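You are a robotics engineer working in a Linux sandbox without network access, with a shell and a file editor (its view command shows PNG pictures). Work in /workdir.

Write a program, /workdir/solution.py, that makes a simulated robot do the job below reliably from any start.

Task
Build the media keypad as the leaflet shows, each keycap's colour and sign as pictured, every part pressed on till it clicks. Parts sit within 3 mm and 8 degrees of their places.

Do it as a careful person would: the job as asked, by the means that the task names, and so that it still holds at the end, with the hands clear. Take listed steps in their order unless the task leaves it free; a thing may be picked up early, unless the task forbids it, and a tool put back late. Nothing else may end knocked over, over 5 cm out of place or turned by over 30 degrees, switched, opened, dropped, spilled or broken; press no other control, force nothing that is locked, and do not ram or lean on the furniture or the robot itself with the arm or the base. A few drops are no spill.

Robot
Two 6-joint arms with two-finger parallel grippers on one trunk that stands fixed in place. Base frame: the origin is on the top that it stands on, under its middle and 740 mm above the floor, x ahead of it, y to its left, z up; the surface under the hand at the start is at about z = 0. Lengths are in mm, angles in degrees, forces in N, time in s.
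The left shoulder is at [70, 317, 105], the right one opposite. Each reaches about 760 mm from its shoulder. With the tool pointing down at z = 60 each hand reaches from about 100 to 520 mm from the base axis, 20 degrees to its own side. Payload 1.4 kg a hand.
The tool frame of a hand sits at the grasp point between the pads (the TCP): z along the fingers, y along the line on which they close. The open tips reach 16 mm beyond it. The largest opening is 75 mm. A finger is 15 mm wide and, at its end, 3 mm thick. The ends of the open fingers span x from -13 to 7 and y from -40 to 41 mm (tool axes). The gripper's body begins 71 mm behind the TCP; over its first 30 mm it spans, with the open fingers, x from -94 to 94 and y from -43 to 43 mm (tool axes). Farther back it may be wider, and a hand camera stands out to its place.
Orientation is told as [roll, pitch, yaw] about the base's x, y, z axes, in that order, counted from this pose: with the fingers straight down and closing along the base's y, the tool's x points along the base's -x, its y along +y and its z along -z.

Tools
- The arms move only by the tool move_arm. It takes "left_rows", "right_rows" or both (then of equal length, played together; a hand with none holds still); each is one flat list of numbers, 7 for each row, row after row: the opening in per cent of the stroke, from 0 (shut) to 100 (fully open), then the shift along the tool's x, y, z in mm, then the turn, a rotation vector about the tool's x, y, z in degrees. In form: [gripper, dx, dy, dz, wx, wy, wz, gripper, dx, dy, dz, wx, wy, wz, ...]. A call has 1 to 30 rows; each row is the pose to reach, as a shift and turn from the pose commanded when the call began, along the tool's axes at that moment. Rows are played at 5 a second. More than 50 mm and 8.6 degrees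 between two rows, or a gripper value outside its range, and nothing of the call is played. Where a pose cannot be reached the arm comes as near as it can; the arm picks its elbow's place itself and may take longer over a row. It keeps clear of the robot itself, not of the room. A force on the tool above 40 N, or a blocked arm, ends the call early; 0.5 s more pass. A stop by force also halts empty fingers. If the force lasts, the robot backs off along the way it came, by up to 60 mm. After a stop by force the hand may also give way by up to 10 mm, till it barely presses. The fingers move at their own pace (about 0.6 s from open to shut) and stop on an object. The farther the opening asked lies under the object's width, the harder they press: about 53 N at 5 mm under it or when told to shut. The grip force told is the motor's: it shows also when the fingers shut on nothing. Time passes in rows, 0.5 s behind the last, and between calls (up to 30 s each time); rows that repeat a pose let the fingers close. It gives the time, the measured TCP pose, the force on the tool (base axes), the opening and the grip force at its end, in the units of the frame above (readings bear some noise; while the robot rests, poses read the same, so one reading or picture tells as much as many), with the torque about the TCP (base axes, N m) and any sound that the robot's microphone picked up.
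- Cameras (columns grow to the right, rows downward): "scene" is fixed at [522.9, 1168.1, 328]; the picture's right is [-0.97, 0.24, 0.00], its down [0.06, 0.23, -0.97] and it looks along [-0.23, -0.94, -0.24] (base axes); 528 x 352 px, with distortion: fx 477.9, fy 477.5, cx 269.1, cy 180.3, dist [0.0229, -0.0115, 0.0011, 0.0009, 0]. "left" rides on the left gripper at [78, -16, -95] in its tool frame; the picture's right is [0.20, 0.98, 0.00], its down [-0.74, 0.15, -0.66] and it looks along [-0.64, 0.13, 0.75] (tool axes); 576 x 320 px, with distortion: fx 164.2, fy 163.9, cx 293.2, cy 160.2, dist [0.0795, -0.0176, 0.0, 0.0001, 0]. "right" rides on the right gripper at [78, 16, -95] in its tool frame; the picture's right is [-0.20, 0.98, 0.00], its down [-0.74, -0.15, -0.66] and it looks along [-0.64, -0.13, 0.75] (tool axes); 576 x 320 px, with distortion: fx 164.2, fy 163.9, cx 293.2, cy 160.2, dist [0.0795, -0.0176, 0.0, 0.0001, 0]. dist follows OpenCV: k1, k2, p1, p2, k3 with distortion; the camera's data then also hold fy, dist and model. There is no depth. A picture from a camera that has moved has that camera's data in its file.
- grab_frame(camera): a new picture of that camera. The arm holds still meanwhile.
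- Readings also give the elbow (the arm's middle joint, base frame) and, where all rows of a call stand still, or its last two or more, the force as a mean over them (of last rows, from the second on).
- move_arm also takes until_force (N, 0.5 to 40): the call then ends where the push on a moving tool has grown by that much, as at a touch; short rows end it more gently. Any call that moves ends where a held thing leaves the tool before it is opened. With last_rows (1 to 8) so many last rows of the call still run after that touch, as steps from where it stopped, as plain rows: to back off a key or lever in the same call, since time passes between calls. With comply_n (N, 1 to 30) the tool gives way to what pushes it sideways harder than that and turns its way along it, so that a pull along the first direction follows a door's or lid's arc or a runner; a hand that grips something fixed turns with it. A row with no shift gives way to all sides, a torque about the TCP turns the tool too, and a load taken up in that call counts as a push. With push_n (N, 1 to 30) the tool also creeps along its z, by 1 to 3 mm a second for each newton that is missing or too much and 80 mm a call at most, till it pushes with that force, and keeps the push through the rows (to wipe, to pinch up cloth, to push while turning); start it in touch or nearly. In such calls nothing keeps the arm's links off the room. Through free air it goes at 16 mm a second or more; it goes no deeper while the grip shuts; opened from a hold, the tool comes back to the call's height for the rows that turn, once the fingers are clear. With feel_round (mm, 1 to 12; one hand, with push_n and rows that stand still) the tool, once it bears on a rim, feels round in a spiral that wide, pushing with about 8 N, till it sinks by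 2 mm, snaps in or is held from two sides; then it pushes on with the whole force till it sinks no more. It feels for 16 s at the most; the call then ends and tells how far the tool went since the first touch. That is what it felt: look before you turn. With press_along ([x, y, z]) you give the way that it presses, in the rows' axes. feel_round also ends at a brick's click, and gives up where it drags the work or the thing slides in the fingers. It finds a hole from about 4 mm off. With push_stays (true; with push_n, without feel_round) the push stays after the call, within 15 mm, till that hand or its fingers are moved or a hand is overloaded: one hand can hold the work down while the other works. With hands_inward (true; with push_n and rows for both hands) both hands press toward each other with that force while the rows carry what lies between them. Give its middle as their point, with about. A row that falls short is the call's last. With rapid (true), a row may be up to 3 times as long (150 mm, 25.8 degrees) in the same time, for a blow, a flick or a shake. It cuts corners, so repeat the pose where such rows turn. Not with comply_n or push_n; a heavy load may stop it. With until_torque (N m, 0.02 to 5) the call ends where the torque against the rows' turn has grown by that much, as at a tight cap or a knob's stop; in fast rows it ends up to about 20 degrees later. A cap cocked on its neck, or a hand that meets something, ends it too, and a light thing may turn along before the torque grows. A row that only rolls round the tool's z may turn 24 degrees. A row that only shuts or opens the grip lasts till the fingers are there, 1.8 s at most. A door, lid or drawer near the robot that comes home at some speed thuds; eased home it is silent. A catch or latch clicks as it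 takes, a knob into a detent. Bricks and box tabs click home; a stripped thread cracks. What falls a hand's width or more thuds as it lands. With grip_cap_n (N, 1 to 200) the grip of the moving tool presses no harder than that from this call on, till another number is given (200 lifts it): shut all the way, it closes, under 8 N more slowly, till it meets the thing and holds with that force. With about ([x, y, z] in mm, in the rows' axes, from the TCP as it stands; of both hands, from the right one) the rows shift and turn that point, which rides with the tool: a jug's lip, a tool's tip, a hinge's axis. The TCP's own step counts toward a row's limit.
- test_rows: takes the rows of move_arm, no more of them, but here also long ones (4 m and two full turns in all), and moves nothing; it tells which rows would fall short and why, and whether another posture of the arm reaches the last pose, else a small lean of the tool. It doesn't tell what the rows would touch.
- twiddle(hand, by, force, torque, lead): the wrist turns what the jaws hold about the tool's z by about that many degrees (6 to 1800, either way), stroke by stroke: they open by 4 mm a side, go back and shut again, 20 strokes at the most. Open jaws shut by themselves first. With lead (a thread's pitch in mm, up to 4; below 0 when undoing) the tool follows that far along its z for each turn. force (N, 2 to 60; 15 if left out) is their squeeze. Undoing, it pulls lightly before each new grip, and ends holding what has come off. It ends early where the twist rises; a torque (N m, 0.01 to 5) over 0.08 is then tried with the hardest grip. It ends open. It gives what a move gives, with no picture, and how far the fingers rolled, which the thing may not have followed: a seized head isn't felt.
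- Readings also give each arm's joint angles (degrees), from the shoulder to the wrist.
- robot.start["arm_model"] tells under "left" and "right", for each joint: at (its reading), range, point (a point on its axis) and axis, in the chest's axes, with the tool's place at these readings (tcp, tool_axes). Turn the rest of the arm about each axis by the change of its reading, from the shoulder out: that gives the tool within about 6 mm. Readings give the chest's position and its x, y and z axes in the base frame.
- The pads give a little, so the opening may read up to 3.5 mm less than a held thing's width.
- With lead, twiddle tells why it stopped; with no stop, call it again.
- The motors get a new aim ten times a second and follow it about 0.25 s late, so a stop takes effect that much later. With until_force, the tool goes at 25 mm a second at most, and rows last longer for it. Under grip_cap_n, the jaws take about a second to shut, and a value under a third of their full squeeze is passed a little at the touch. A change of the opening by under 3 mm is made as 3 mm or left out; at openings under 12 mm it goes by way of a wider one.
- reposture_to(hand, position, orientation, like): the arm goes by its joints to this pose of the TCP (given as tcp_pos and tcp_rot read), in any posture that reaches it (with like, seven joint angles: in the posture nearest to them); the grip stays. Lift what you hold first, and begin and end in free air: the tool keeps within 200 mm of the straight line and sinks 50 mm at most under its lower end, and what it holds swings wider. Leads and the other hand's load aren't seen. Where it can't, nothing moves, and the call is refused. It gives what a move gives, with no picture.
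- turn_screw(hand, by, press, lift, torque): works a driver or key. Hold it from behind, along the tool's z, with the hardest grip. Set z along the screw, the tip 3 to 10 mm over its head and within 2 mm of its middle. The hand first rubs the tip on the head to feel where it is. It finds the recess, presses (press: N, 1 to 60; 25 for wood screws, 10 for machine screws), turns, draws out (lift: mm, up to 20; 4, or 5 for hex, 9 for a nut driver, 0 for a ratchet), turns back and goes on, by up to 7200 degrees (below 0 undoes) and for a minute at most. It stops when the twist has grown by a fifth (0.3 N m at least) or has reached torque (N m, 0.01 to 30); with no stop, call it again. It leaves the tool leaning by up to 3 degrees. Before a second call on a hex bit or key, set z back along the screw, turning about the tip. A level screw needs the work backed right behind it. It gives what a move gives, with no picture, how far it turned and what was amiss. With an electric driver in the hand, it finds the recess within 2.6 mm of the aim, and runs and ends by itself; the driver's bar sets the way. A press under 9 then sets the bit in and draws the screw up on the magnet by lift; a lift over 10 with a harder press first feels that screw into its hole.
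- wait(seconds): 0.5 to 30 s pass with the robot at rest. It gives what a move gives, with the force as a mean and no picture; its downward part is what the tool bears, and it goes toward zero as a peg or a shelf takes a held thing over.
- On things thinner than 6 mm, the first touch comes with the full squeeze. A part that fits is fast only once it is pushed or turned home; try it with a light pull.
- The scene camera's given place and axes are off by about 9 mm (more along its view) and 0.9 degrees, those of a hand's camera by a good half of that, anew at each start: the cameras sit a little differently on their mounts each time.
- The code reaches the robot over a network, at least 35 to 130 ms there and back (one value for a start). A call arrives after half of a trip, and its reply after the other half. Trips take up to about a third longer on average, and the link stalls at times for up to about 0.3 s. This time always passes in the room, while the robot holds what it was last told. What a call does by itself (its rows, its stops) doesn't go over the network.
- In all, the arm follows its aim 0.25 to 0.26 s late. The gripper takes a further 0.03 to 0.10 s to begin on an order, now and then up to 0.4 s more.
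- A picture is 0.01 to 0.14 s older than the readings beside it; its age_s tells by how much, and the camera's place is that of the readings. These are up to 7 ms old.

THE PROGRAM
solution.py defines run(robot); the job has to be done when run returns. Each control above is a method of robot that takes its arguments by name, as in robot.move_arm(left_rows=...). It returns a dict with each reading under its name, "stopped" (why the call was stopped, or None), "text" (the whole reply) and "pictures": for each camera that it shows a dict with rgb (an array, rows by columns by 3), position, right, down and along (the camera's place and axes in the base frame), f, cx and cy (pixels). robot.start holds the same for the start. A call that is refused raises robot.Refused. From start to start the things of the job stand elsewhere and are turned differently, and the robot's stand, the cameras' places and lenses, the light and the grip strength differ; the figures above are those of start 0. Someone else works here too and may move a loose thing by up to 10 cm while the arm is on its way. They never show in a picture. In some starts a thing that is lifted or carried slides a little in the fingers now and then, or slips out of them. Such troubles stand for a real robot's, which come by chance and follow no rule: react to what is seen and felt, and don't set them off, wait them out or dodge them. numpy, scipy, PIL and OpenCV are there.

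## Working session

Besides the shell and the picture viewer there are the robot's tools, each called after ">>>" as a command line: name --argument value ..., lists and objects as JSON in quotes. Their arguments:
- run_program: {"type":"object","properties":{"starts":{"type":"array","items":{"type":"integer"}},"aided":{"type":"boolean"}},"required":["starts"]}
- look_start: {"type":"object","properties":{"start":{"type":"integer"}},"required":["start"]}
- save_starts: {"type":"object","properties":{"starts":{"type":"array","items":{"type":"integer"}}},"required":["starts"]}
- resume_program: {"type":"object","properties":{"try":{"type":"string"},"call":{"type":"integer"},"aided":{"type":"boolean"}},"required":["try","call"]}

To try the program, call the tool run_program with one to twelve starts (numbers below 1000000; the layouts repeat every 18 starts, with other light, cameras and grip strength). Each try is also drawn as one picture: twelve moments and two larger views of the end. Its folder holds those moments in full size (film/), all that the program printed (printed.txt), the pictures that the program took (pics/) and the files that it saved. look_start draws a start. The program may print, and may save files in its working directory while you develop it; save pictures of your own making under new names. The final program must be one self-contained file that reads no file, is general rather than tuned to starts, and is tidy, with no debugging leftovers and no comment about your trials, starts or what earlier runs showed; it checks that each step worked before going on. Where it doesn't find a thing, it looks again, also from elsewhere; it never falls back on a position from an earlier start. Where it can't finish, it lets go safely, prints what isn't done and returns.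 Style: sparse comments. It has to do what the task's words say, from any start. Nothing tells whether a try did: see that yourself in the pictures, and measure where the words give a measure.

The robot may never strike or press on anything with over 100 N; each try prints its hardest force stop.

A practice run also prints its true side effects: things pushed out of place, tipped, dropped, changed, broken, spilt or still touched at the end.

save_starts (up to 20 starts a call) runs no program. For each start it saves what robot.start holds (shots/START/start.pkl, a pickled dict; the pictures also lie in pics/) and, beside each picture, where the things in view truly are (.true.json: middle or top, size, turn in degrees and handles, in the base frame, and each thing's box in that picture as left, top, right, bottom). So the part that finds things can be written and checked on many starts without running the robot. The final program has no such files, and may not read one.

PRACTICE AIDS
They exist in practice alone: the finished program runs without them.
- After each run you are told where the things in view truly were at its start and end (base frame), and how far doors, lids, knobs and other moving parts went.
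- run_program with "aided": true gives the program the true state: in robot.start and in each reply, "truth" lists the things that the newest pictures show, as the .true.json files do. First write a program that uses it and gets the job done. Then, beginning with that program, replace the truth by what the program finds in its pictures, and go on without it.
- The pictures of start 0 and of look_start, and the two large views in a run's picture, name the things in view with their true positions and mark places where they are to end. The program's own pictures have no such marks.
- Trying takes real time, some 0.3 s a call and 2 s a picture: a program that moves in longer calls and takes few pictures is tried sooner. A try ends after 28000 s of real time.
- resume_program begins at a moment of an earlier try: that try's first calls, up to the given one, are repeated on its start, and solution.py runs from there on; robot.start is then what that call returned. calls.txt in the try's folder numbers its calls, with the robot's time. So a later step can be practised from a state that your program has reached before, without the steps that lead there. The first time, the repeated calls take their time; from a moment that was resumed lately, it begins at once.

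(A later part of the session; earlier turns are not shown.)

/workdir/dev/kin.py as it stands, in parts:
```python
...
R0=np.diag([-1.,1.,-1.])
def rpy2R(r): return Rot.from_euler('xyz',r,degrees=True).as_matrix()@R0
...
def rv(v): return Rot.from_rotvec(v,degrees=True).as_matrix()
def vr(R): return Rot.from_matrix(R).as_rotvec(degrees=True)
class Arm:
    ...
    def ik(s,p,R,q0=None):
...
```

```bash
cd /workdir; ls runs/003_start0 runs/003_start0/pics | head -60; head -40 runs/003_start0/printed.txt; cat runs/003_start0/calls.txt | head
```

```text
runs/003_start0:
calls.txt
film
film.png
log.pkl
pics
printed.txt
solution.py

runs/003_start0/pics:
000_left.json
000_left.png
000_right.json
000_right.png
000_scene.json
000_scene.png
002_left.json
002_left.png
004_left.json
004_left.png
007_left.json
007_left.png
009_left.json
009_left.png
012_left.json
012_left.png
015_left.json
015_left.png
017_left.json
017_left.png
022_left.json
022_left.png
024_left.json
024_left.png
028_left.json
028_left.png
030_left.json
030_left.png
<class 'list'>
go [200. 480. 170.] [0. 0. 0.] err [-2.3  1.3 -2.6] [-0.5  0.7 -0.1] F [-0.5, -0.1, -0.9] w 75.1 None
time: 1.4
left_tcp_pos: [197.7, 481.3, 167.4]
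left_tcp_rot: [-0.5, 0.7, -0.1]
left_force: [-0.5, -0.1, -0.9]
left_torque: [0.01, -0.01, -0.03]
left_width: 75.1
left_grip_force: 0.0
left_joint angles: [-44.8, -1.9, 0.0, 97.0, 85.8, 90.2, -44.9]
left_elbow: [68.0, 308.0, 369.2]
right_tcp_pos: [298.0, -243.3, 128.4]
right_tcp_rot: [0.4, 0.3, 0.0]
right_force: [0.3, 0.4, -0.1]
right_torque: [0.01, 0.01, -0.01]
right_width: 75.1
right_grip_force: 0.0
right_joint angles: [11.1, 3.6, 0.0, 100.2, 76.4, 89.6, 11.2]
right_elbow: [96.0, -292.9, 369.1]
left joints allow a turn about the tool's z of: [70.0, -180.0]
chest position: [0.1, 0.1, 104.9]
chest axes: [[1.0, 0.0, 0.0], [0.0, 1.0, 0.0], [0.0, 0.0, 1.0]]
dict_keys(['stopped', 'text', 'time', 'left_tcp_pos', 'left_tcp_rot', 'left_force', 'left_torque', 'left_width', 'left_grip_force', 'left_joint angles', 'left_elbow', 'right_tcp_pos', 'right_tcp_rot', 'right_force', 'right_torque', 'right_width', 'right_grip_force', 'right_joint angles', 'right_elbow', "left joints allow a turn about the tool's z of", 'chest position', 'chest axes', 'truth', 'pictures']) dict_keys([])
taken dict_keys(['stopped', 'text', 'taken', 'truth', 'pictures'])
go [393. 346. 170.] [0. 0. 0.] err [-29.4  16.   -3.5] [-0.1 -0.5 -0.2] F [-2.8, -0.1, -2.4] w 75.1 None
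go [393. 346.  70.] [0. 0. 0.] err [-26.2  16.9   2.1] [-0.  -1.  -0.2] F [1.4, 0.2, 1.3] w 75.1 None
go [313. 346.  60.] [ 0. 30.  0.] err [-22.   16.3  -0.8] [-0.3 -1.8 -0.3] F [0.1, -0.2, -0.1] w 75.1 None
go [353. 346. 150.] [0. 0. 0.] err [-27.8  15.7  -5.9] [ 0.2  1.  -0. ] F [-0.2, -0.1, -0.8] w 75.1 None
go [450. 440. 150.] [ 0.  0. 20.] err [-58.6 -16.5  -1.6] [ 0.4 -0.6 -7.3] F [-3.4, -1.3, -2.1] w 75.1 None
go [470. 450.  60.] [ 0.  0. 20.] err [-55.5 -17.8   0.5] [ 0.7 -1.3 -7.1] F [-0.4, -0.6, 0.8] w 75.1 None
go [394. 460.  50.] [ 0.  0. 20.] err [-53.8 -10.3  -4. ] [ 0.2  0.1 -6.4] F [1.6, 0.4, 0.3] w 75.1 None
go [374. 455. 130.] [ 0.  0. 20.] err [-55.7  -7.3  -9.5] [-0.   0.4 -6.5] F [0.0, -0.3, -0.6] w 75.1 None
go [300. 260. 130.] [  0.   0. -20.] err [-73.8  -1.1  -8. ] [-0.2 -0.7 -6.8] F [0.7, -0.3, -0.3] w 75.1 None
go [220. 110. 130.] [  0.   0. -50.] err [-95.7  17.3  -7.9] [ 0.3 -0.1 -6.5] F [-0.3, 1.1, -1.9] w 75.1 None
go [200. 110.  45.] [  0.   0. -50.] err [-91.6  15.8  -1.9] [-0.6 -0.4 -6.4] F [1.0, 0.5, 0.6] w 75.1 None
go [220. 150. 130.] [  0.   0. -50.] err [-91.8  13.7  -9.9] [ 0.7  0.1 -6.2] F [-0.5, -1.2, -1.6] w 75.1 None
go [300. 200. 120.] [  0. -25. -42.] err [-82.9   4.5  -6.3] [ 0.5 -0.4 -6.5] F [0.3, -0.2, 0.8] w 75.1 None
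go [305. 110.  80.] [  0. -25. -42.] err [-94.4   4.3  -6.3] [-0.  -0.5 -6.9] F [0.7, 0.0, 0.3] w 75.1 None
1 1.4 s move_arm
2 1.4 s grab_frame
3 3.6 s move_arm
4 3.7 s grab_frame
5 5.3 s move_arm
6 5.4 s grab_frame
7 7.0 s move_arm
8 7.0 s grab_frame
9 8.6 s move_arm
10 10.0 s move_arm
```

View /workdir/runs/003_start0/film.png

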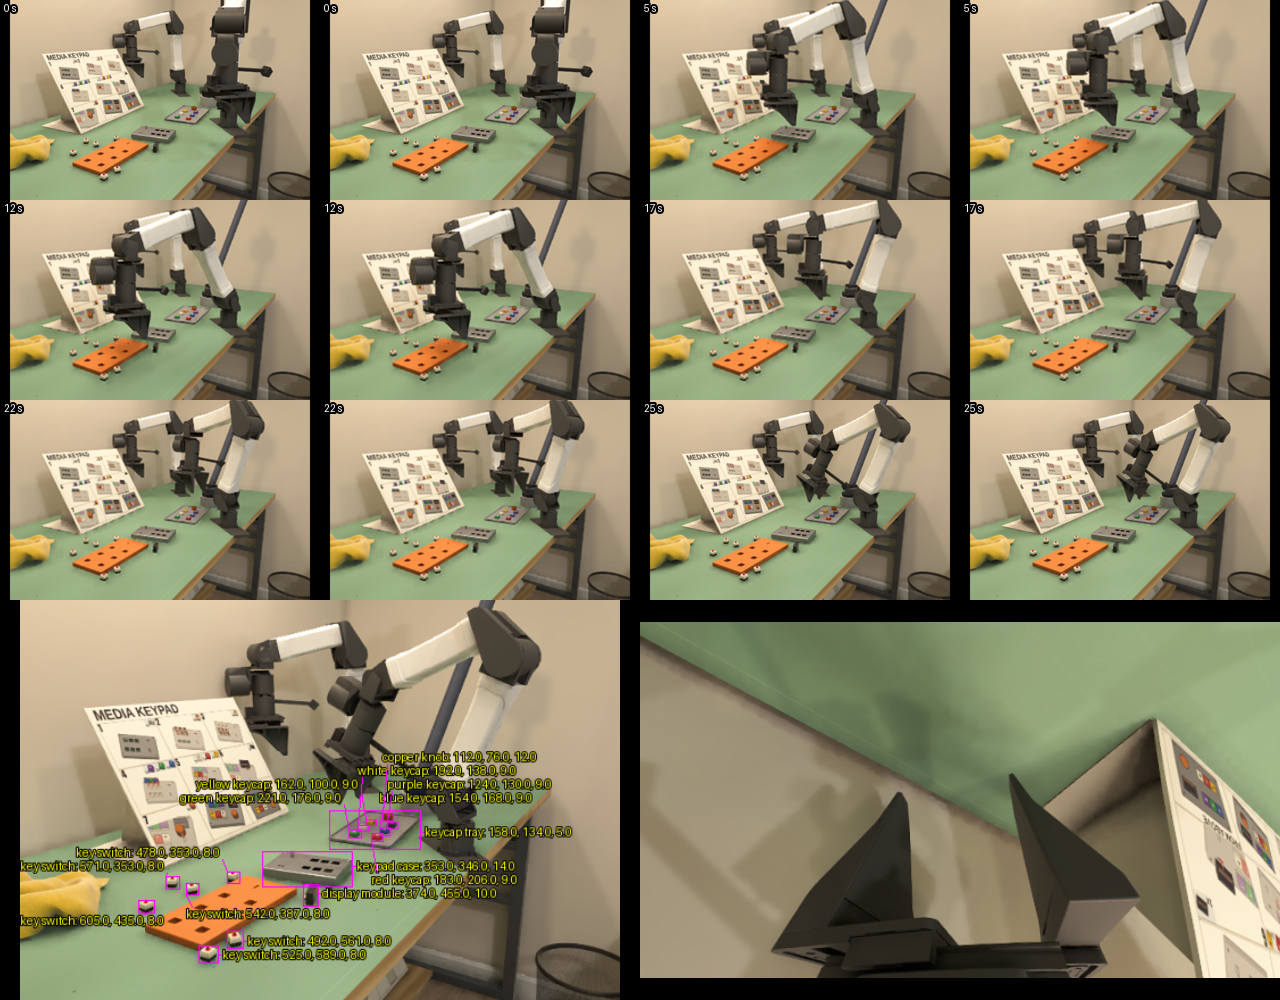

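```bash
cd /workdir; cat > dev/view.py <<'E'
import sys,pickle,cv2,numpy as np
def load(run): return pickle.load(open(f'/workdir/runs/{run}/log.pkl','rb'))
def sheet(ims,cols,path='/workdir/dev/v.png'):
    h=max(i.shape[0] for i in ims); w=max(i.shape[1] for i in ims)
    ims=[cv2.copyMakeBorder(i,0,h-i.shape[0],0,w-i.shape[1],0) for i in ims]
    while len(ims)%cols: ims.append(np.zeros_like(ims[0]))
    g=np.vstack([np.hstack(ims[i:i+cols]) for i in range(0,len(ims),cols)])
    cv2.imwrite(path,np.ascontiguousarray(g[:,:,::-1]))
def lab(im,t):
    im=np.ascontiguousarray(im).copy(); cv2.putText(im,str(t),(3,14),0,0.5,(255,0,255),1); return im
def zoom(im,x,y,w,h,k):
    return cv2.warpAffine(im,np.array([[k,0,-(x-w/2)*k],[0,k,-(y-h/2)*k]],float),(int(w*k),int(h*k)),flags=cv2.INTER_CUBIC)
if __name__=='__main__':
    L=load(sys.argv[1])['log']
    idx=[int(a) for a in sys.argv[2:]] or range(len(L))
    sheet([lab(L[i]['pic']['rgb'][::-1,::-1],f"{i} {L[i]['tag']}") for i in idx],3)
E
python3 dev/view.py 003_start0
```

```text
(no output)
```

View /workdir/dev/v.png

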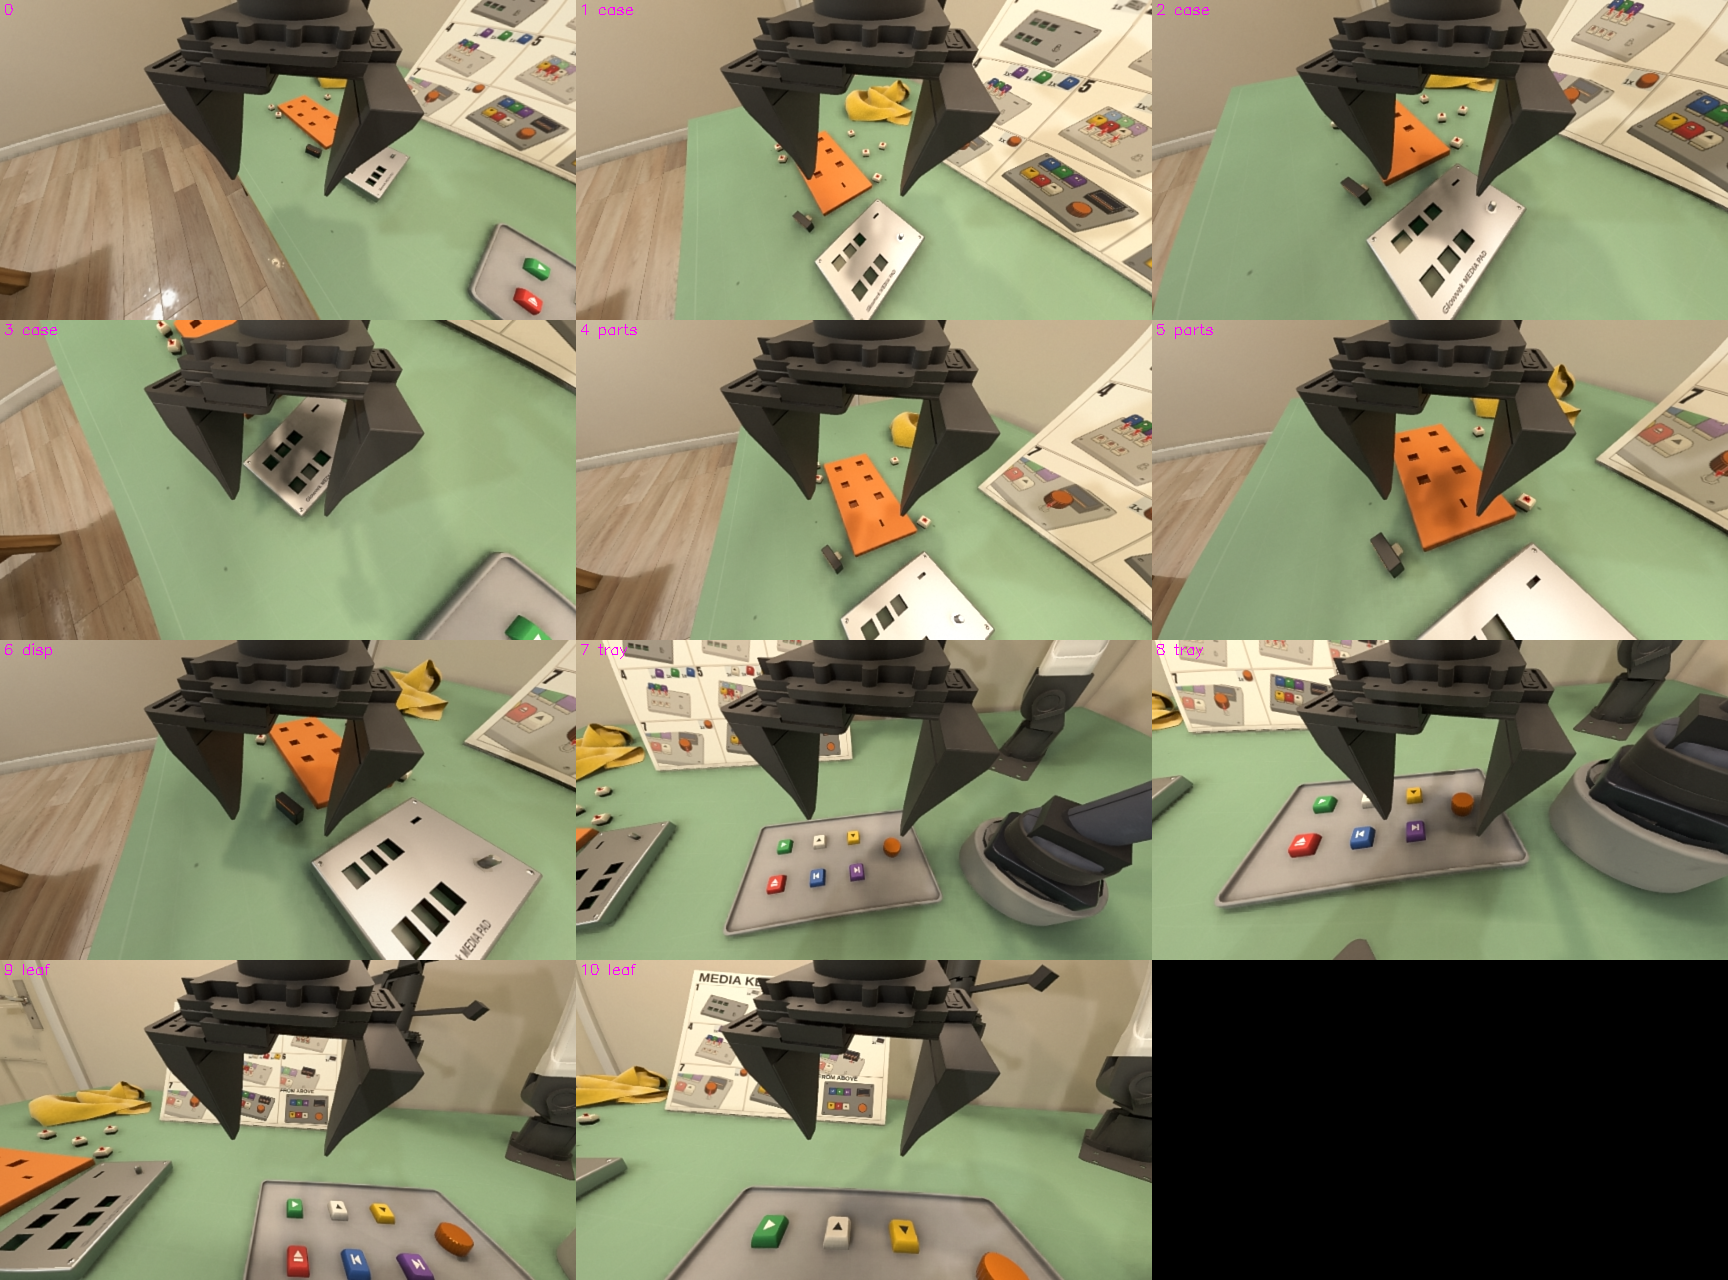

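```bash
cd /workdir; python3 - <<'E'
import sys; sys.path.insert(0,'dev')
from view import *
L=load('003_start0')['log']
seen={}
for l in L:
    for o in l['truth']:
        if 'switch' not in o['name'] and 'keycap' not in o['name'] or 'tray' in o['name']: seen[o['name']]=o
for o in seen.values(): print(o)
E
cat > dev/base0.py <<'E'
import pickle, math, cv2
np.set_printoptions(precision=2,suppress=True,linewidth=170)
class Dev:
    def __init__(s,robot):
        s.r=robot; s.last=robot.start; s.arm=Arm(robot.start)
        s.g=100; s.log=[]; s.verbose=True
    def meas(s): return np.array(s.last['left_tcp_pos'],float),rpy2R(s.last['left_tcp_rot'])
    def q(s): return np.array(s.last['left_joint angles'])[[0,1,3,4,5,6]]
    def go(s,p,R,g=None,step=35,hold=1,**kw):
        p=np.array(p,float); g=s.g if g is None else g; s.g=g
        q,e=s.arm.ik(p,R,s.q())
        if e>1: print('unreachable',p,e,q)
        p0,Rm=s.meas()
        d=Rm.T@(p-p0); w=vr(Rm.T@R)
        n=max(1,math.ceil(np.linalg.norm(d)/step),math.ceil(np.linalg.norm(w)/8))
        rows=[]
        for i in list(range(1,n+1))+[n]*hold: rows+=[g,*(d*i/n),*(w*i/n)]
        s.last=s.r.move_arm(left_rows=[float(x) for x in rows[:210]],**kw)
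        m,Rm=s.meas()
        if s.verbose: print('go',np.round(p,1),'err',np.round(m-p,1),np.round(vr(Rm@R.T),1),'F',s.last['left_force'],'w',s.last['left_width'],s.last['stopped'])
        return s.last
    def pic(s,tag='',cam='left'):
        o=s.r.grab_frame(camera=cam)
        s.log.append(dict(tag=tag,pic=o['pictures'][cam],truth=o.get('truth'),read={k:v for k,v in s.last.items() if k not in('pictures','truth')}))
        return o
    def save(s): pickle.dump(dict(log=s.log,start=s.r.start),open('log.pkl','wb'))
def pose(yaw,pitch=0): return rv([0,0,yaw])@rv([0,pitch,0])@R0
CAM=np.array([78.,-16,-95])
E
```

```text
{'name': 'keypad case', 'centre': [353.0, 346.0, 14.0], 'size': [128.0, 88.0, 28.0], 'yaw': -33.0, 'tilt': 0, 'foot_top_z': [0.0, 28.0]}
{'name': 'display module', 'centre': [374.0, 455.0, 10.0], 'size': [34.0, 20.0, 17.0], 'yaw': 66.0, 'tilt': 90, 'foot_top_z': [0.0, 20.0]}
{'name': 'copper knob', 'centre': [112.0, 76.0, 12.0], 'size': [22.0, 22.0, 15.0], 'yaw': -128.0, 'tilt': 0, 'foot_top_z': [4.0, 19.0]}
{'name': 'keycap tray', 'centre': [158.0, 134.0, 5.0], 'size': [230.0, 130.0, 9.0], 'yaw': -128.0, 'tilt': 0, 'foot_top_z': [0.0, 9.0]}
```

```bash
cd /workdir; cat > dev/e1.py <<'E'
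def run(robot):
    d=Dev(robot); d.verbose=False
    T=robot.start['truth']
    f=lambda n:[np.array(o['centre']) for o in T if o['name']==n]
    d.go([280,380,130],pose(-10,-10))
    u=np.array([-0.588,-0.809,0]); b=np.array([0.809,-0.588,0]); f0=np.array([380,157,0.])
    d.go(f0-b*80+[0,0,130],pose(-36,-45))
    for h,cols in ((90,(-140,0,140)),(170,(140,0,-140)),(245,(-140,0,140))):
        for c in cols:
            d.go(f0+u*(c+15)+b*(h*0.5-30)+[0,0,h],pose(-36,-45)); d.pic('leaf')
    d.go(f0-b*80+[0,0,130],pose(-36,-45))
    d.go([300,300,130],pose(0))
    c=f('keypad case')[0]
    for yaw in (-62,28,-17):
        R=pose(yaw); p=c+[0,0,45]-R[:,0]*50
        d.go(p,R); d.pic('case')
    d.go([320,380,100],pose(20))
    def look(k,yaw,pitch,tag,z=32):
        R=pose(yaw,pitch); p=np.array([k[0],k[1],z])+rv([0,0,yaw])@[28,0,0]
        d.go(p+[0,0,30],R); d.go(p,R); d.pic(tag); d.go(p+[0,0,30],R)
    k=f('key switch')
    for yaw in (-14,31,76): look(k[5],yaw,0,'sw')
    m=f('display module')[0]
    for yaw in (91,46,0,-44): look(m,yaw,-5,'disp')
    for yaw in (-47,0,43,90): look(k[4],yaw,-15,'sw79')
    d.save()
E
cat dev/kin.py dev/base0.py dev/e1.py > solution.py
```

```text
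(no output)
```

>>> run_program --starts '[2]' --aided true

```text
start 2: the program ran to its end; ended at 76 s after 73 calls; force stops 0; side effects: none; picture: runs/004_start2/film.png
truly, at the start (base frame, mm): keypad case middle [306.0, 279.0, 14.0], turned -62.0 degrees; key switch middle [593.0, 529.0, 10.0], turned 90.0 degrees; key switch middle [552.0, 367.0, 8.0], turned -100.0 degrees; key switch middle [646.0, 482.0, 8.0], turned 175.0 degrees; key switch middle [522.0, 588.0, 8.0], turned -16.0 degrees; key switch middle [466.0, 549.0, 8.0], turned -47.0 degrees; key switch middle [377.0, 445.0, 8.0], turned 166.0 degrees; blue keycap middle [160.0, 180.0, 9.0], turned -139.0 degrees; green keycap middle [228.0, 176.0, 9.0], turned -139.0 degrees; red keycap middle [196.0, 212.0, 9.0], turned -139.0 degrees; white keycap middle [191.0, 144.0, 9.0], turned -139.0 degrees; display module middle [425.0, 495.0, 6.0], turned 136.0 degrees; switch holder middle [495.0, 467.0, 6.0], turned -135.0 degrees; keypad leaflet middle [458.0, 100.0, 133.0], turned -126.0 degrees; keycap tray middle [158.0, 147.0, 5.0], turned -139.0 degrees
truly, at the end (base frame, mm): keypad case middle [306.0, 279.0, 14.0], turned -62.0 degrees; key switch middle [593.0, 529.0, 10.0], turned 90.0 degrees; key switch middle [552.0, 367.0, 8.0], turned -100.0 degrees; key switch middle [646.0, 482.0, 8.0], turned 175.0 degrees; key switch middle [522.0, 588.0, 8.0], turned -16.0 degrees; key switch middle [466.0, 549.0, 8.0], turned -47.0 degrees; key switch middle [377.0, 445.0, 8.0], turned 166.0 degrees; blue keycap middle [160.0, 180.0, 9.0], turned -139.0 degrees; green keycap middle [228.0, 176.0, 9.0], turned -139.0 degrees; purple keycap middle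 [124.0, 149.0, 9.0], turned -139.0 degrees; yellow keycap middle [155.0, 113.0, 9.0], turned -139.0 degrees; red keycap middle [196.0, 212.0, 9.0], turned -139.0 degrees; white keycap middle [191.0, 144.0, 9.0], turned -139.0 degrees; display module middle [425.0, 495.0, 6.0], turned 136.0 degrees; copper knob middle [102.0, 98.0, 12.0], turned -139.0 degrees; switch holder middle [495.0, 467.0, 6.0], turned -135.0 degrees
```

```bash
cd /workdir; python3 dev/view.py 004_start2 0 1 2 3 4 5 6 7 8
```

```text
(no output)
```

View /workdir/dev/v.png

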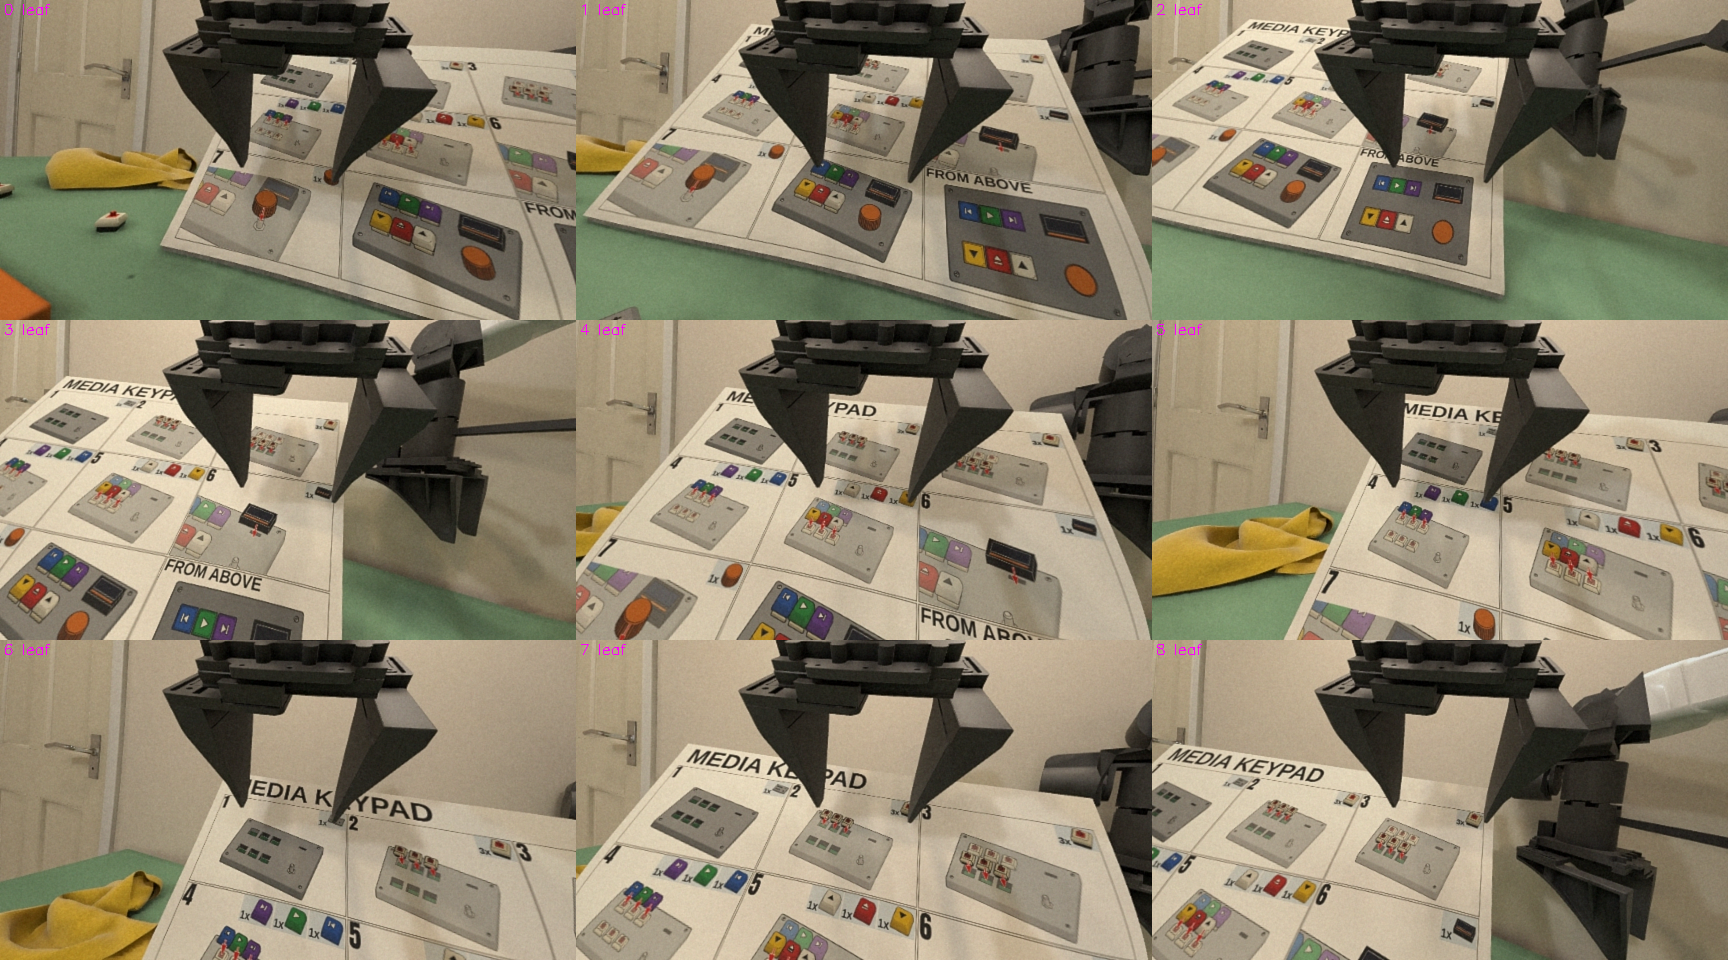

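```bash
cd /workdir; cat >> dev/view.py <<'E'
def proj(pic,P):
    P=np.atleast_2d(P)-pic['position']; z=P@pic['along']; x=P@pic['right']/z; y=P@pic['down']/z
    k1,k2,p1,p2,k3=pic['dist']; r=x*x+y*y; m=1+k1*r+k2*r*r
    return np.c_[pic['cx']+pic['f']*(x*m+2*p1*x*y+p2*(r+2*x*x)),pic['cy']+pic['fy']*(y*m+p1*(r+2*y*y)+2*p2*x*y)]
E
python3 - <<'E'
import sys; sys.path.insert(0,'dev')
from view import *
L=load('004_start2')['log']
F=lambda i:np.ascontiguousarray(L[i]['pic']['rgb'][::-1,::-1])
ims=[zoom(F(1),455,240,190,140,3),zoom(F(4),435,245,114,84,5),zoom(F(7),430,225,142,105,4),zoom(F(9),288,230,190,140,3),zoom(F(10),288,230,190,140,3),zoom(F(11),288,230,190,140,3)]
sheet(ims,3)
ims=[]
for i in range(12,23):
    n={'sw':(377,445,8),'disp':(425,495,6),'sw79':(466,549,8)}[L[i]['tag']]
    u=proj(L[i]['pic'],n)[0]
    ims.append(lab(zoom(F(i),575-u[0],319-u[1],70,60,6),i))
sheet(ims,4,'dev/v2.png')
E
```

```text
(no output)
```

View /workdir/dev/v.png

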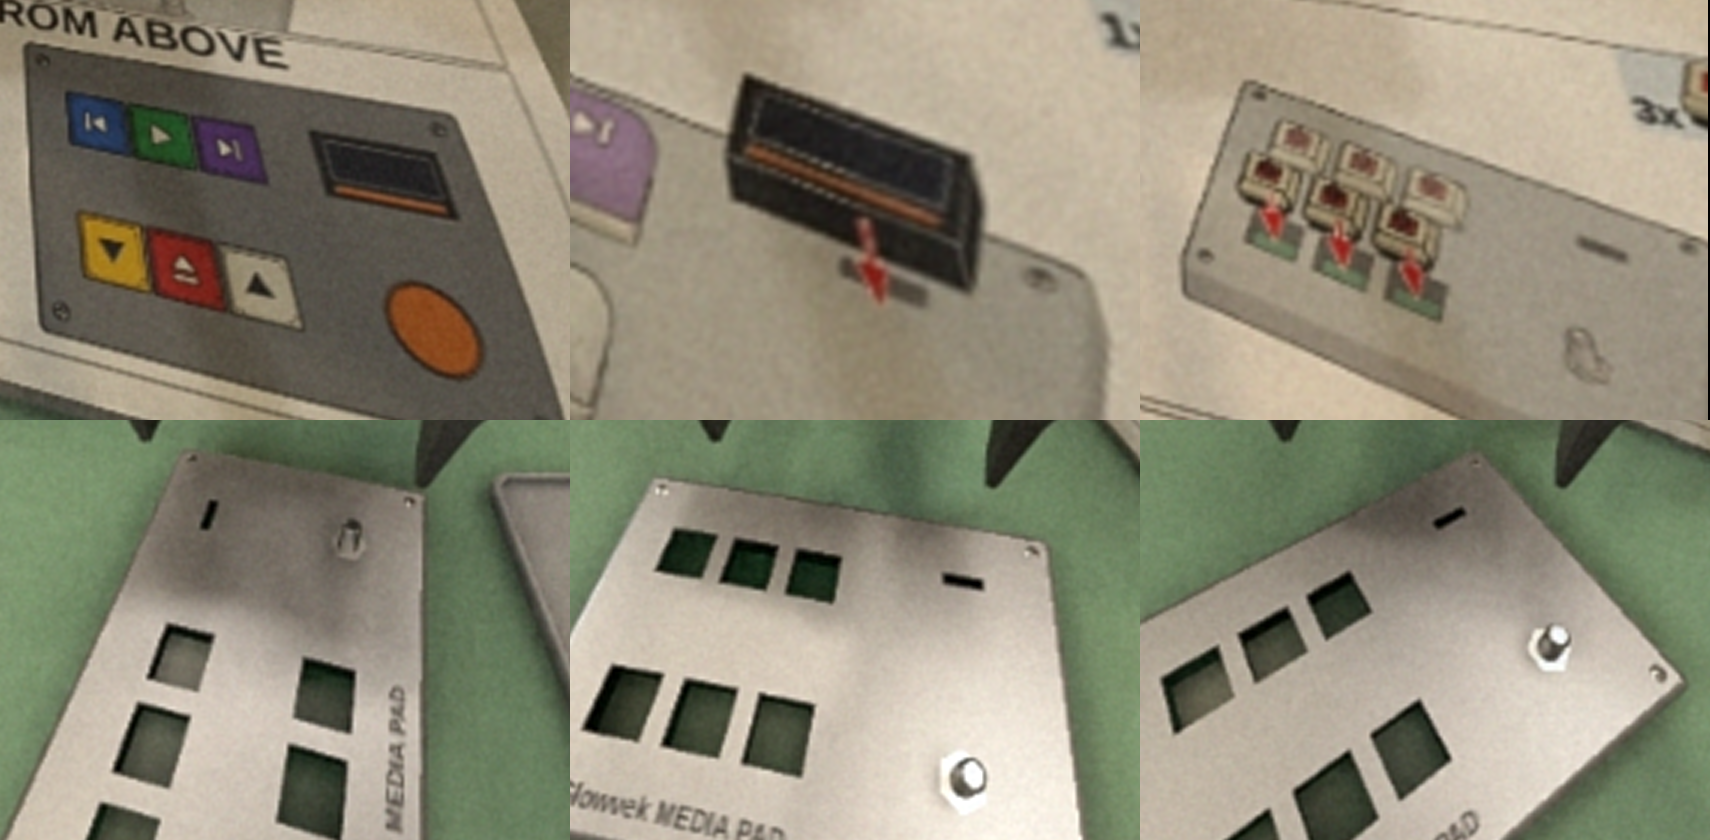

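View /workdir/dev/v2.png

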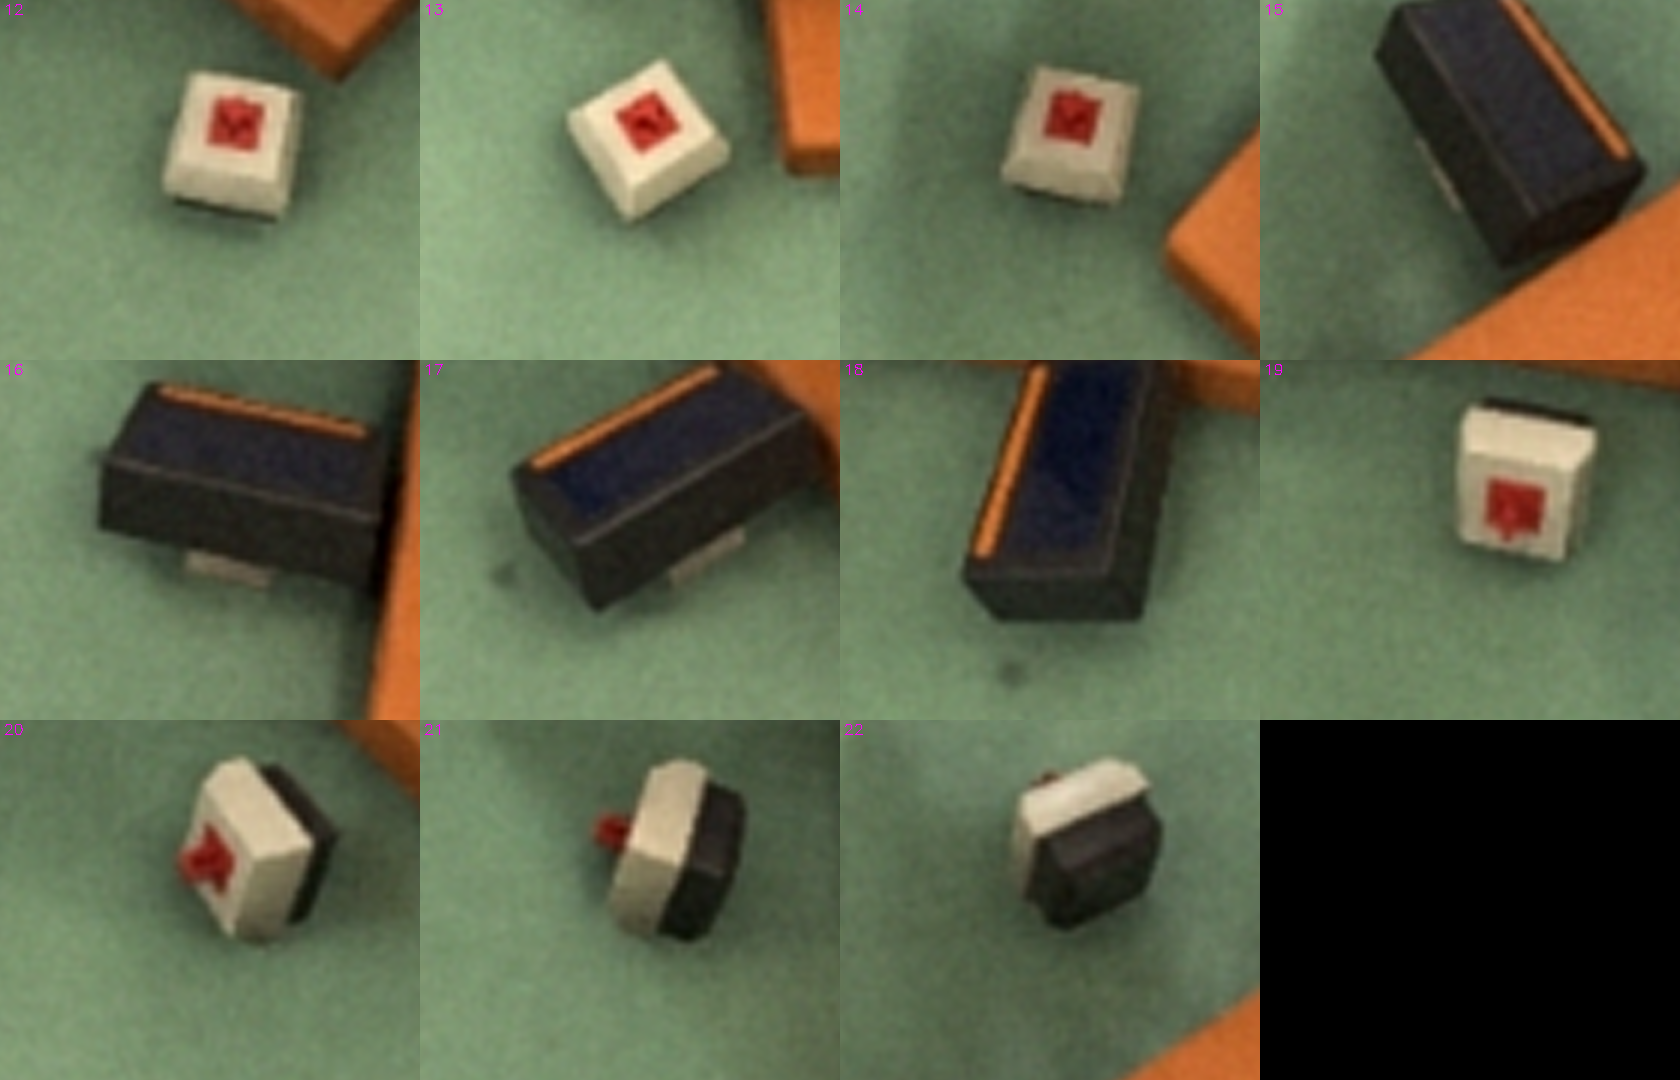

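>>> save_starts --starts '[18,19,20,36,37,1001]'

```text
shots/18: start.pkl, pics/000_scene.true.json, pics/000_right.true.json, pics/000_left.true.json
shots/19: start.pkl, pics/000_scene.true.json, pics/000_right.true.json, pics/000_left.true.json
shots/20: start.pkl, pics/000_scene.true.json, pics/000_right.true.json, pics/000_left.true.json
shots/36: start.pkl, pics/000_scene.true.json, pics/000_right.true.json, pics/000_left.true.json
shots/37: start.pkl, pics/000_scene.true.json, pics/000_right.true.json, pics/000_left.true.json
shots/1001: start.pkl, pics/000_scene.true.json, pics/000_right.true.json, pics/000_left.true.json
```

```bash
cd /workdir; python3 - <<'E'
import sys,json; sys.path.insert(0,'dev')
from view import *
for i in (0,18,36,1,19,37,2,20,11,1001):
    s=pickle.load(open(f'shots/{i}/start.pkl','rb'))
    t=json.load(open(f'shots/{i}/pics/000_scene.true.json'))['things']
    print(i,s['pictures']['scene']['position'],[(o['centre'],o['yaw'],o['tilt']) for o in t if o['name'] in('display module','keypad case')],[o['centre'] for o in t if o['name']=='key switch'][:2])
c={0:(213,177),1:(250,85),2:(265,172),3:(238,192),4:(235,180),5:(232,170),6:(358,128),7:(365,142),8:(240,187),9:(240,93),10:(197,170),11:(338,92),12:(240,145),13:(225,130),14:(236,153),15:(358,210),16:(235,170),17:(235,188)}
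ims=[]
for i in range(18):
    s=pickle.load(open(f'shots/{i}/start.pkl','rb'))
    ims.append(lab(zoom(s['pictures']['scene']['rgb'],*c[i],56,46,4),i))
sheet(ims,6)
E
```

```text
0 [ 522.9 1168.1  328. ] [([353.0, 346.0, 14.0], -33.0, 0), ([374.0, 455.0, 10.0], 66.0, 90)] [[571.0, 353.0, 8.0], [542.0, 387.0, 8.0]]
18 [ 162.1  490.2 1081.3] [([353.0, 346.0, 14.0], -33.0, 0), ([374.0, 455.0, 10.0], 66.0, 90)] [[571.0, 353.0, 8.0], [542.0, 387.0, 8.0]]
36 [ 146.4  503.4 1074.6] [([353.0, 346.0, 14.0], -33.0, 0), ([374.0, 455.0, 10.0], 66.0, 90)] [[571.0, 353.0, 8.0], [542.0, 387.0, 8.0]]
1 [ 217.9  623.3 1046.6] [([388.0, 297.0, 14.0], 105.0, 0), ([406.0, 448.0, 10.0], 93.0, 90)] [[597.0, 411.0, 8.0], [552.0, 433.0, 8.0]]
19 [409.3 932.8 841.2] [([388.0, 297.0, 14.0], 105.0, 0), ([406.0, 448.0, 10.0], 93.0, 90)] [[597.0, 411.0, 8.0], [552.0, 433.0, 8.0]]
37 [261.  887.1 884.4] [([388.0, 297.0, 14.0], 105.0, 0), ([406.0, 448.0, 10.0], 93.0, 90)] [[597.0, 411.0, 8.0], [552.0, 433.0, 8.0]]
2 [ 358.3 1198.9  389.5] [([306.0, 279.0, 14.0], -62.0, 0), ([425.0, 495.0, 6.0], 136.0, 25)] [[593.0, 529.0, 10.0], [552.0, 367.0, 8.0]]
20 [ 529.3 1185.   355.5] [([306.0, 279.0, 14.0], -62.0, 0), ([425.0, 495.0, 6.0], 136.0, 25)] [[593.0, 529.0, 10.0], [552.0, 367.0, 8.0]]
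11 [  44.   453.7 1081.8] [([386.0, 308.0, 14.0], -94.0, 0), ([402.0, 456.0, 6.0], -60.0, 25)] [[639.0, 525.0, 8.0], [620.0, 458.0, 8.0]]
1001 [ 662.7 1134.4  475.6] [([386.0, 308.0, 14.0], -94.0, 0), ([402.0, 456.0, 6.0], -60.0, 25)] [[639.0, 525.0, 8.0], [620.0, 458.0, 8.0]]
```

View /workdir/dev/v.png

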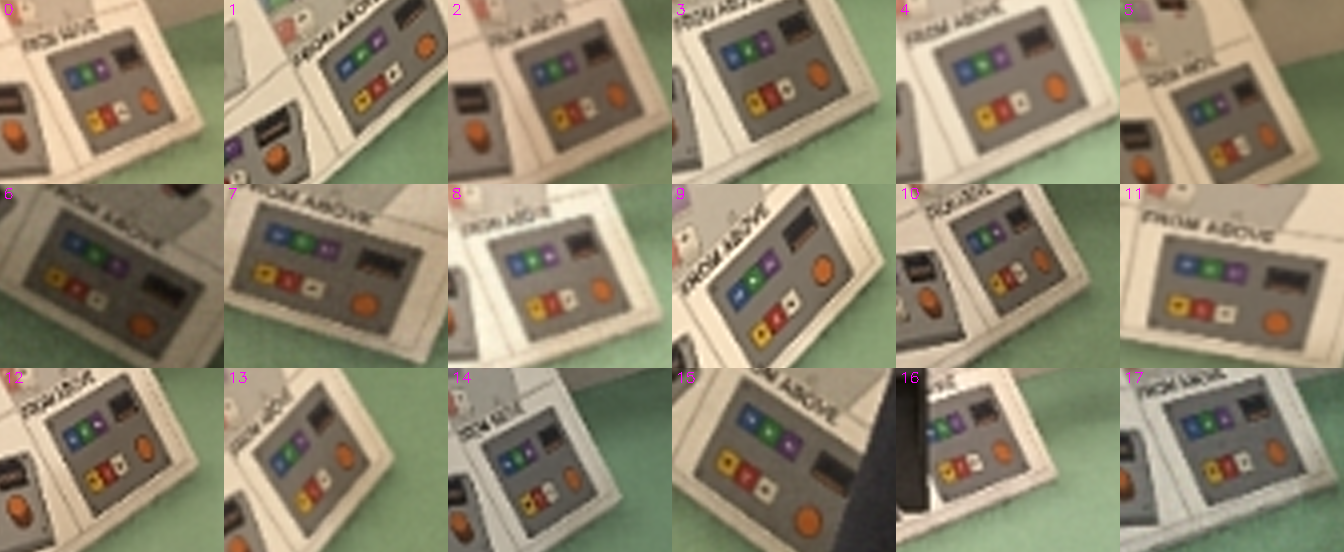

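```bash
cd /workdir
cat > dev/e1.py <<'E'
def run(robot):
    d=Dev(robot); d.verbose=False
    T=robot.start['truth']
    f=lambda n:[np.array(o['centre']) for o in T if o['name']==n]
    P=np.array([300,700,130.])
    for yaw in (-15,75,165):
        for g in (100,22):
            d.go(P,pose(yaw),g=g,hold=3); d.pic('side',cam='scene')
    d.go(P,pose(75,-70)); d.pic('end',cam='scene')
    d.go([300,620,130],pose(45))
    d.go([300,520,60],pose(20,20))
    for g in (100,70,45,22,0):
        d.go([300,520,60],pose(20,20),g=g,hold=4); d.pic('fing')
    c=f('keypad case')[0]
    d.go([330,400,100],pose(0),g=100)
    rng=np.random.default_rng(0)
    for yaw in (-90,-60,-30,0,30,60,90,110,60,0,-60,0):
        for k in range(2):
            pitch=rng.uniform(-25,20); z=rng.uniform(55,110)
            R=rv([0,0,yaw])@rv([rng.uniform(-10,10),pitch,0])@R0
            p=np.array([c[0],c[1],z])+rv([0,0,yaw])@[rng.uniform(30,50)+pitch*1.0,0,0]
            d.go(p,R); d.pic('case')
    d.go([c[0]+30,c[1],60],pose(0))
    def step(v,tag,pic=False):
        d.last=robot.move_arm(left_rows=[100.,*v,0,0,0])
        if pic: d.pic(tag); d.log[-1]['v']=v
        else: d.log.append(dict(tag=tag,v=v,read={k:x for k,x in d.last.items() if k not in('pictures','truth')}))
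    for ax in range(3):
        for sg in [1]*8+[-1]*16+[1]*8:
            v=[0.,0.,0.]; v[ax]=1.0*sg
            step(v,'step%d'%ax,True)
    d.save()
E
cat dev/kin.py dev/base0.py dev/e1.py > solution.py
```

```text
(no output)
```

>>> run_program --starts '[0]' --aided true

```text
start 0: the program ran to its end; ended at 153 s after 268 calls; force stops 0; side effects: none; picture: runs/006_start0/film.png
truly, at the start (base frame, mm): keypad case middle [353.0, 346.0, 14.0], turned -33.0 degrees; key switch middle [571.0, 353.0, 8.0], turned 78.0 degrees; key switch middle [542.0, 387.0, 8.0], turned 105.0 degrees; key switch middle [605.0, 435.0, 8.0], turned -139.0 degrees; key switch middle [525.0, 589.0, 8.0], turned 51.0 degrees; key switch middle [492.0, 561.0, 8.0], turned 102.0 degrees; key switch middle [478.0, 353.0, 8.0], turned -20.0 degrees; blue keycap middle [154.0, 168.0, 9.0], turned -128.0 degrees; green keycap middle [221.0, 176.0, 9.0], turned -128.0 degrees; purple keycap middle [124.0, 130.0, 9.0], turned -128.0 degrees; yellow keycap middle [162.0, 100.0, 9.0], turned -128.0 degrees; red keycap middle [183.0, 206.0, 9.0], turned -128.0 degrees; white keycap middle [192.0, 138.0, 9.0], turned -128.0 degrees; display module middle [374.0, 455.0, 10.0], turned 66.0 degrees; copper knob middle [112.0, 76.0, 12.0], turned -128.0 degrees; switch holder middle [495.0, 467.0, 6.0], turned -135.0 degrees
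truly, at the end (base frame, mm): keypad case middle [353.0, 346.0, 14.0], turned -33.0 degrees; key switch middle [571.0, 353.0, 8.0], turned 78.0 degrees; key switch middle [542.0, 387.0, 8.0], turned 105.0 degrees; key switch middle [605.0, 435.0, 8.0], turned -139.0 degrees; key switch middle [525.0, 589.0, 8.0], turned 51.0 degrees; key switch middle [492.0, 561.0, 8.0], turned 102.0 degrees; key switch middle [478.0, 353.0, 8.0], turned -20.0 degrees; blue keycap middle [154.0, 168.0, 9.0], turned -128.0 degrees; green keycap middle [221.0, 176.0, 9.0], turned -128.0 degrees; purple keycap middle [124.0, 130.0, 9.0], turned -128.0 degrees; yellow keycap middle [162.0, 100.0, 9.0], turned -128.0 degrees; red keycap middle [183.0, 206.0, 9.0], turned -128.0 degrees; white keycap middle [192.0, 138.0, 9.0], turned -128.0 degrees; display module middle [374.0, 455.0, 10.0], turned 66.0 degrees; copper knob middle [112.0, 76.0, 12.0], turned -128.0 degrees; switch holder middle [495.0, 467.0, 6.0], turned -135.0 degrees
unreachable [300. 700. 130.] 121.7875583068766 [-53.98  53.76  22.9   87.92  90.03 -69.04]
unreachable [300. 700. 130.] 124.45913878182117 [-53.98  54.06  22.    88.    90.03 -69.04]
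unreachable [300. 700. 130.] 103.84619696898571 [-60.41  55.54  22.    82.61  89.98  14.65]
unreachable [300. 700. 130.] 103.84612972933785 [-60.41  55.54  22.    82.61  89.98  14.65]
unreachable [300. 700. 130.] 73.12417774140614 [-64.37  51.5   27.08  88.    90.   100.65]
unreachable [300. 700. 130.] 73.12417774140734 [-64.37  51.5   27.08  88.    90.   100.65]
unreachable [300. 620. 130.] 32.585333094195704 [-52.32  43.96  42.13  88.    90.    -7.31]
unreachable [398.29 319.85  84.78] 4.262951747839929 [  1.64  37.64  67.69  88.    93.02 -27.98]
```

```bash
cd /workdir; python3 - <<'E'
import sys; sys.path.insert(0,'dev')
from view import *
L=load('005_start0')['log']
ims=[]
for l in L[:7]:
    u=proj(l['pic'],np.array(l['read']['left_tcp_pos'])+[0,0,50])[0]
    print(u)
    ims.append(zoom(l['pic']['rgb'],*u,210,190,2))
sheet(ims,4)
sheet([zoom(np.ascontiguousarray(l['pic']['rgb'][::-1,::-1]),285,105,300,210,2.5) for l in (L[7],L[9],L[10],L[11])],2,'dev/v2.png')
print([l['read']['left_width'] for l in L[7:12]])
E
```

```text
Traceback (most recent call last):
  File "<stdin>", line 3, in <module>
  File "/workdir/dev/view.py", line 2, in load
    def load(run): return pickle.load(open(f'/workdir/runs/{run}/log.pkl','rb'))
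                                      ~~~~^^^^^^^^^^^^^^^^^^^^^^^^^^^^^^^^^^^^^
FileNotFoundError: [Errno 2] No such file or directory: '/workdir/runs/005_start0/log.pkl'
```

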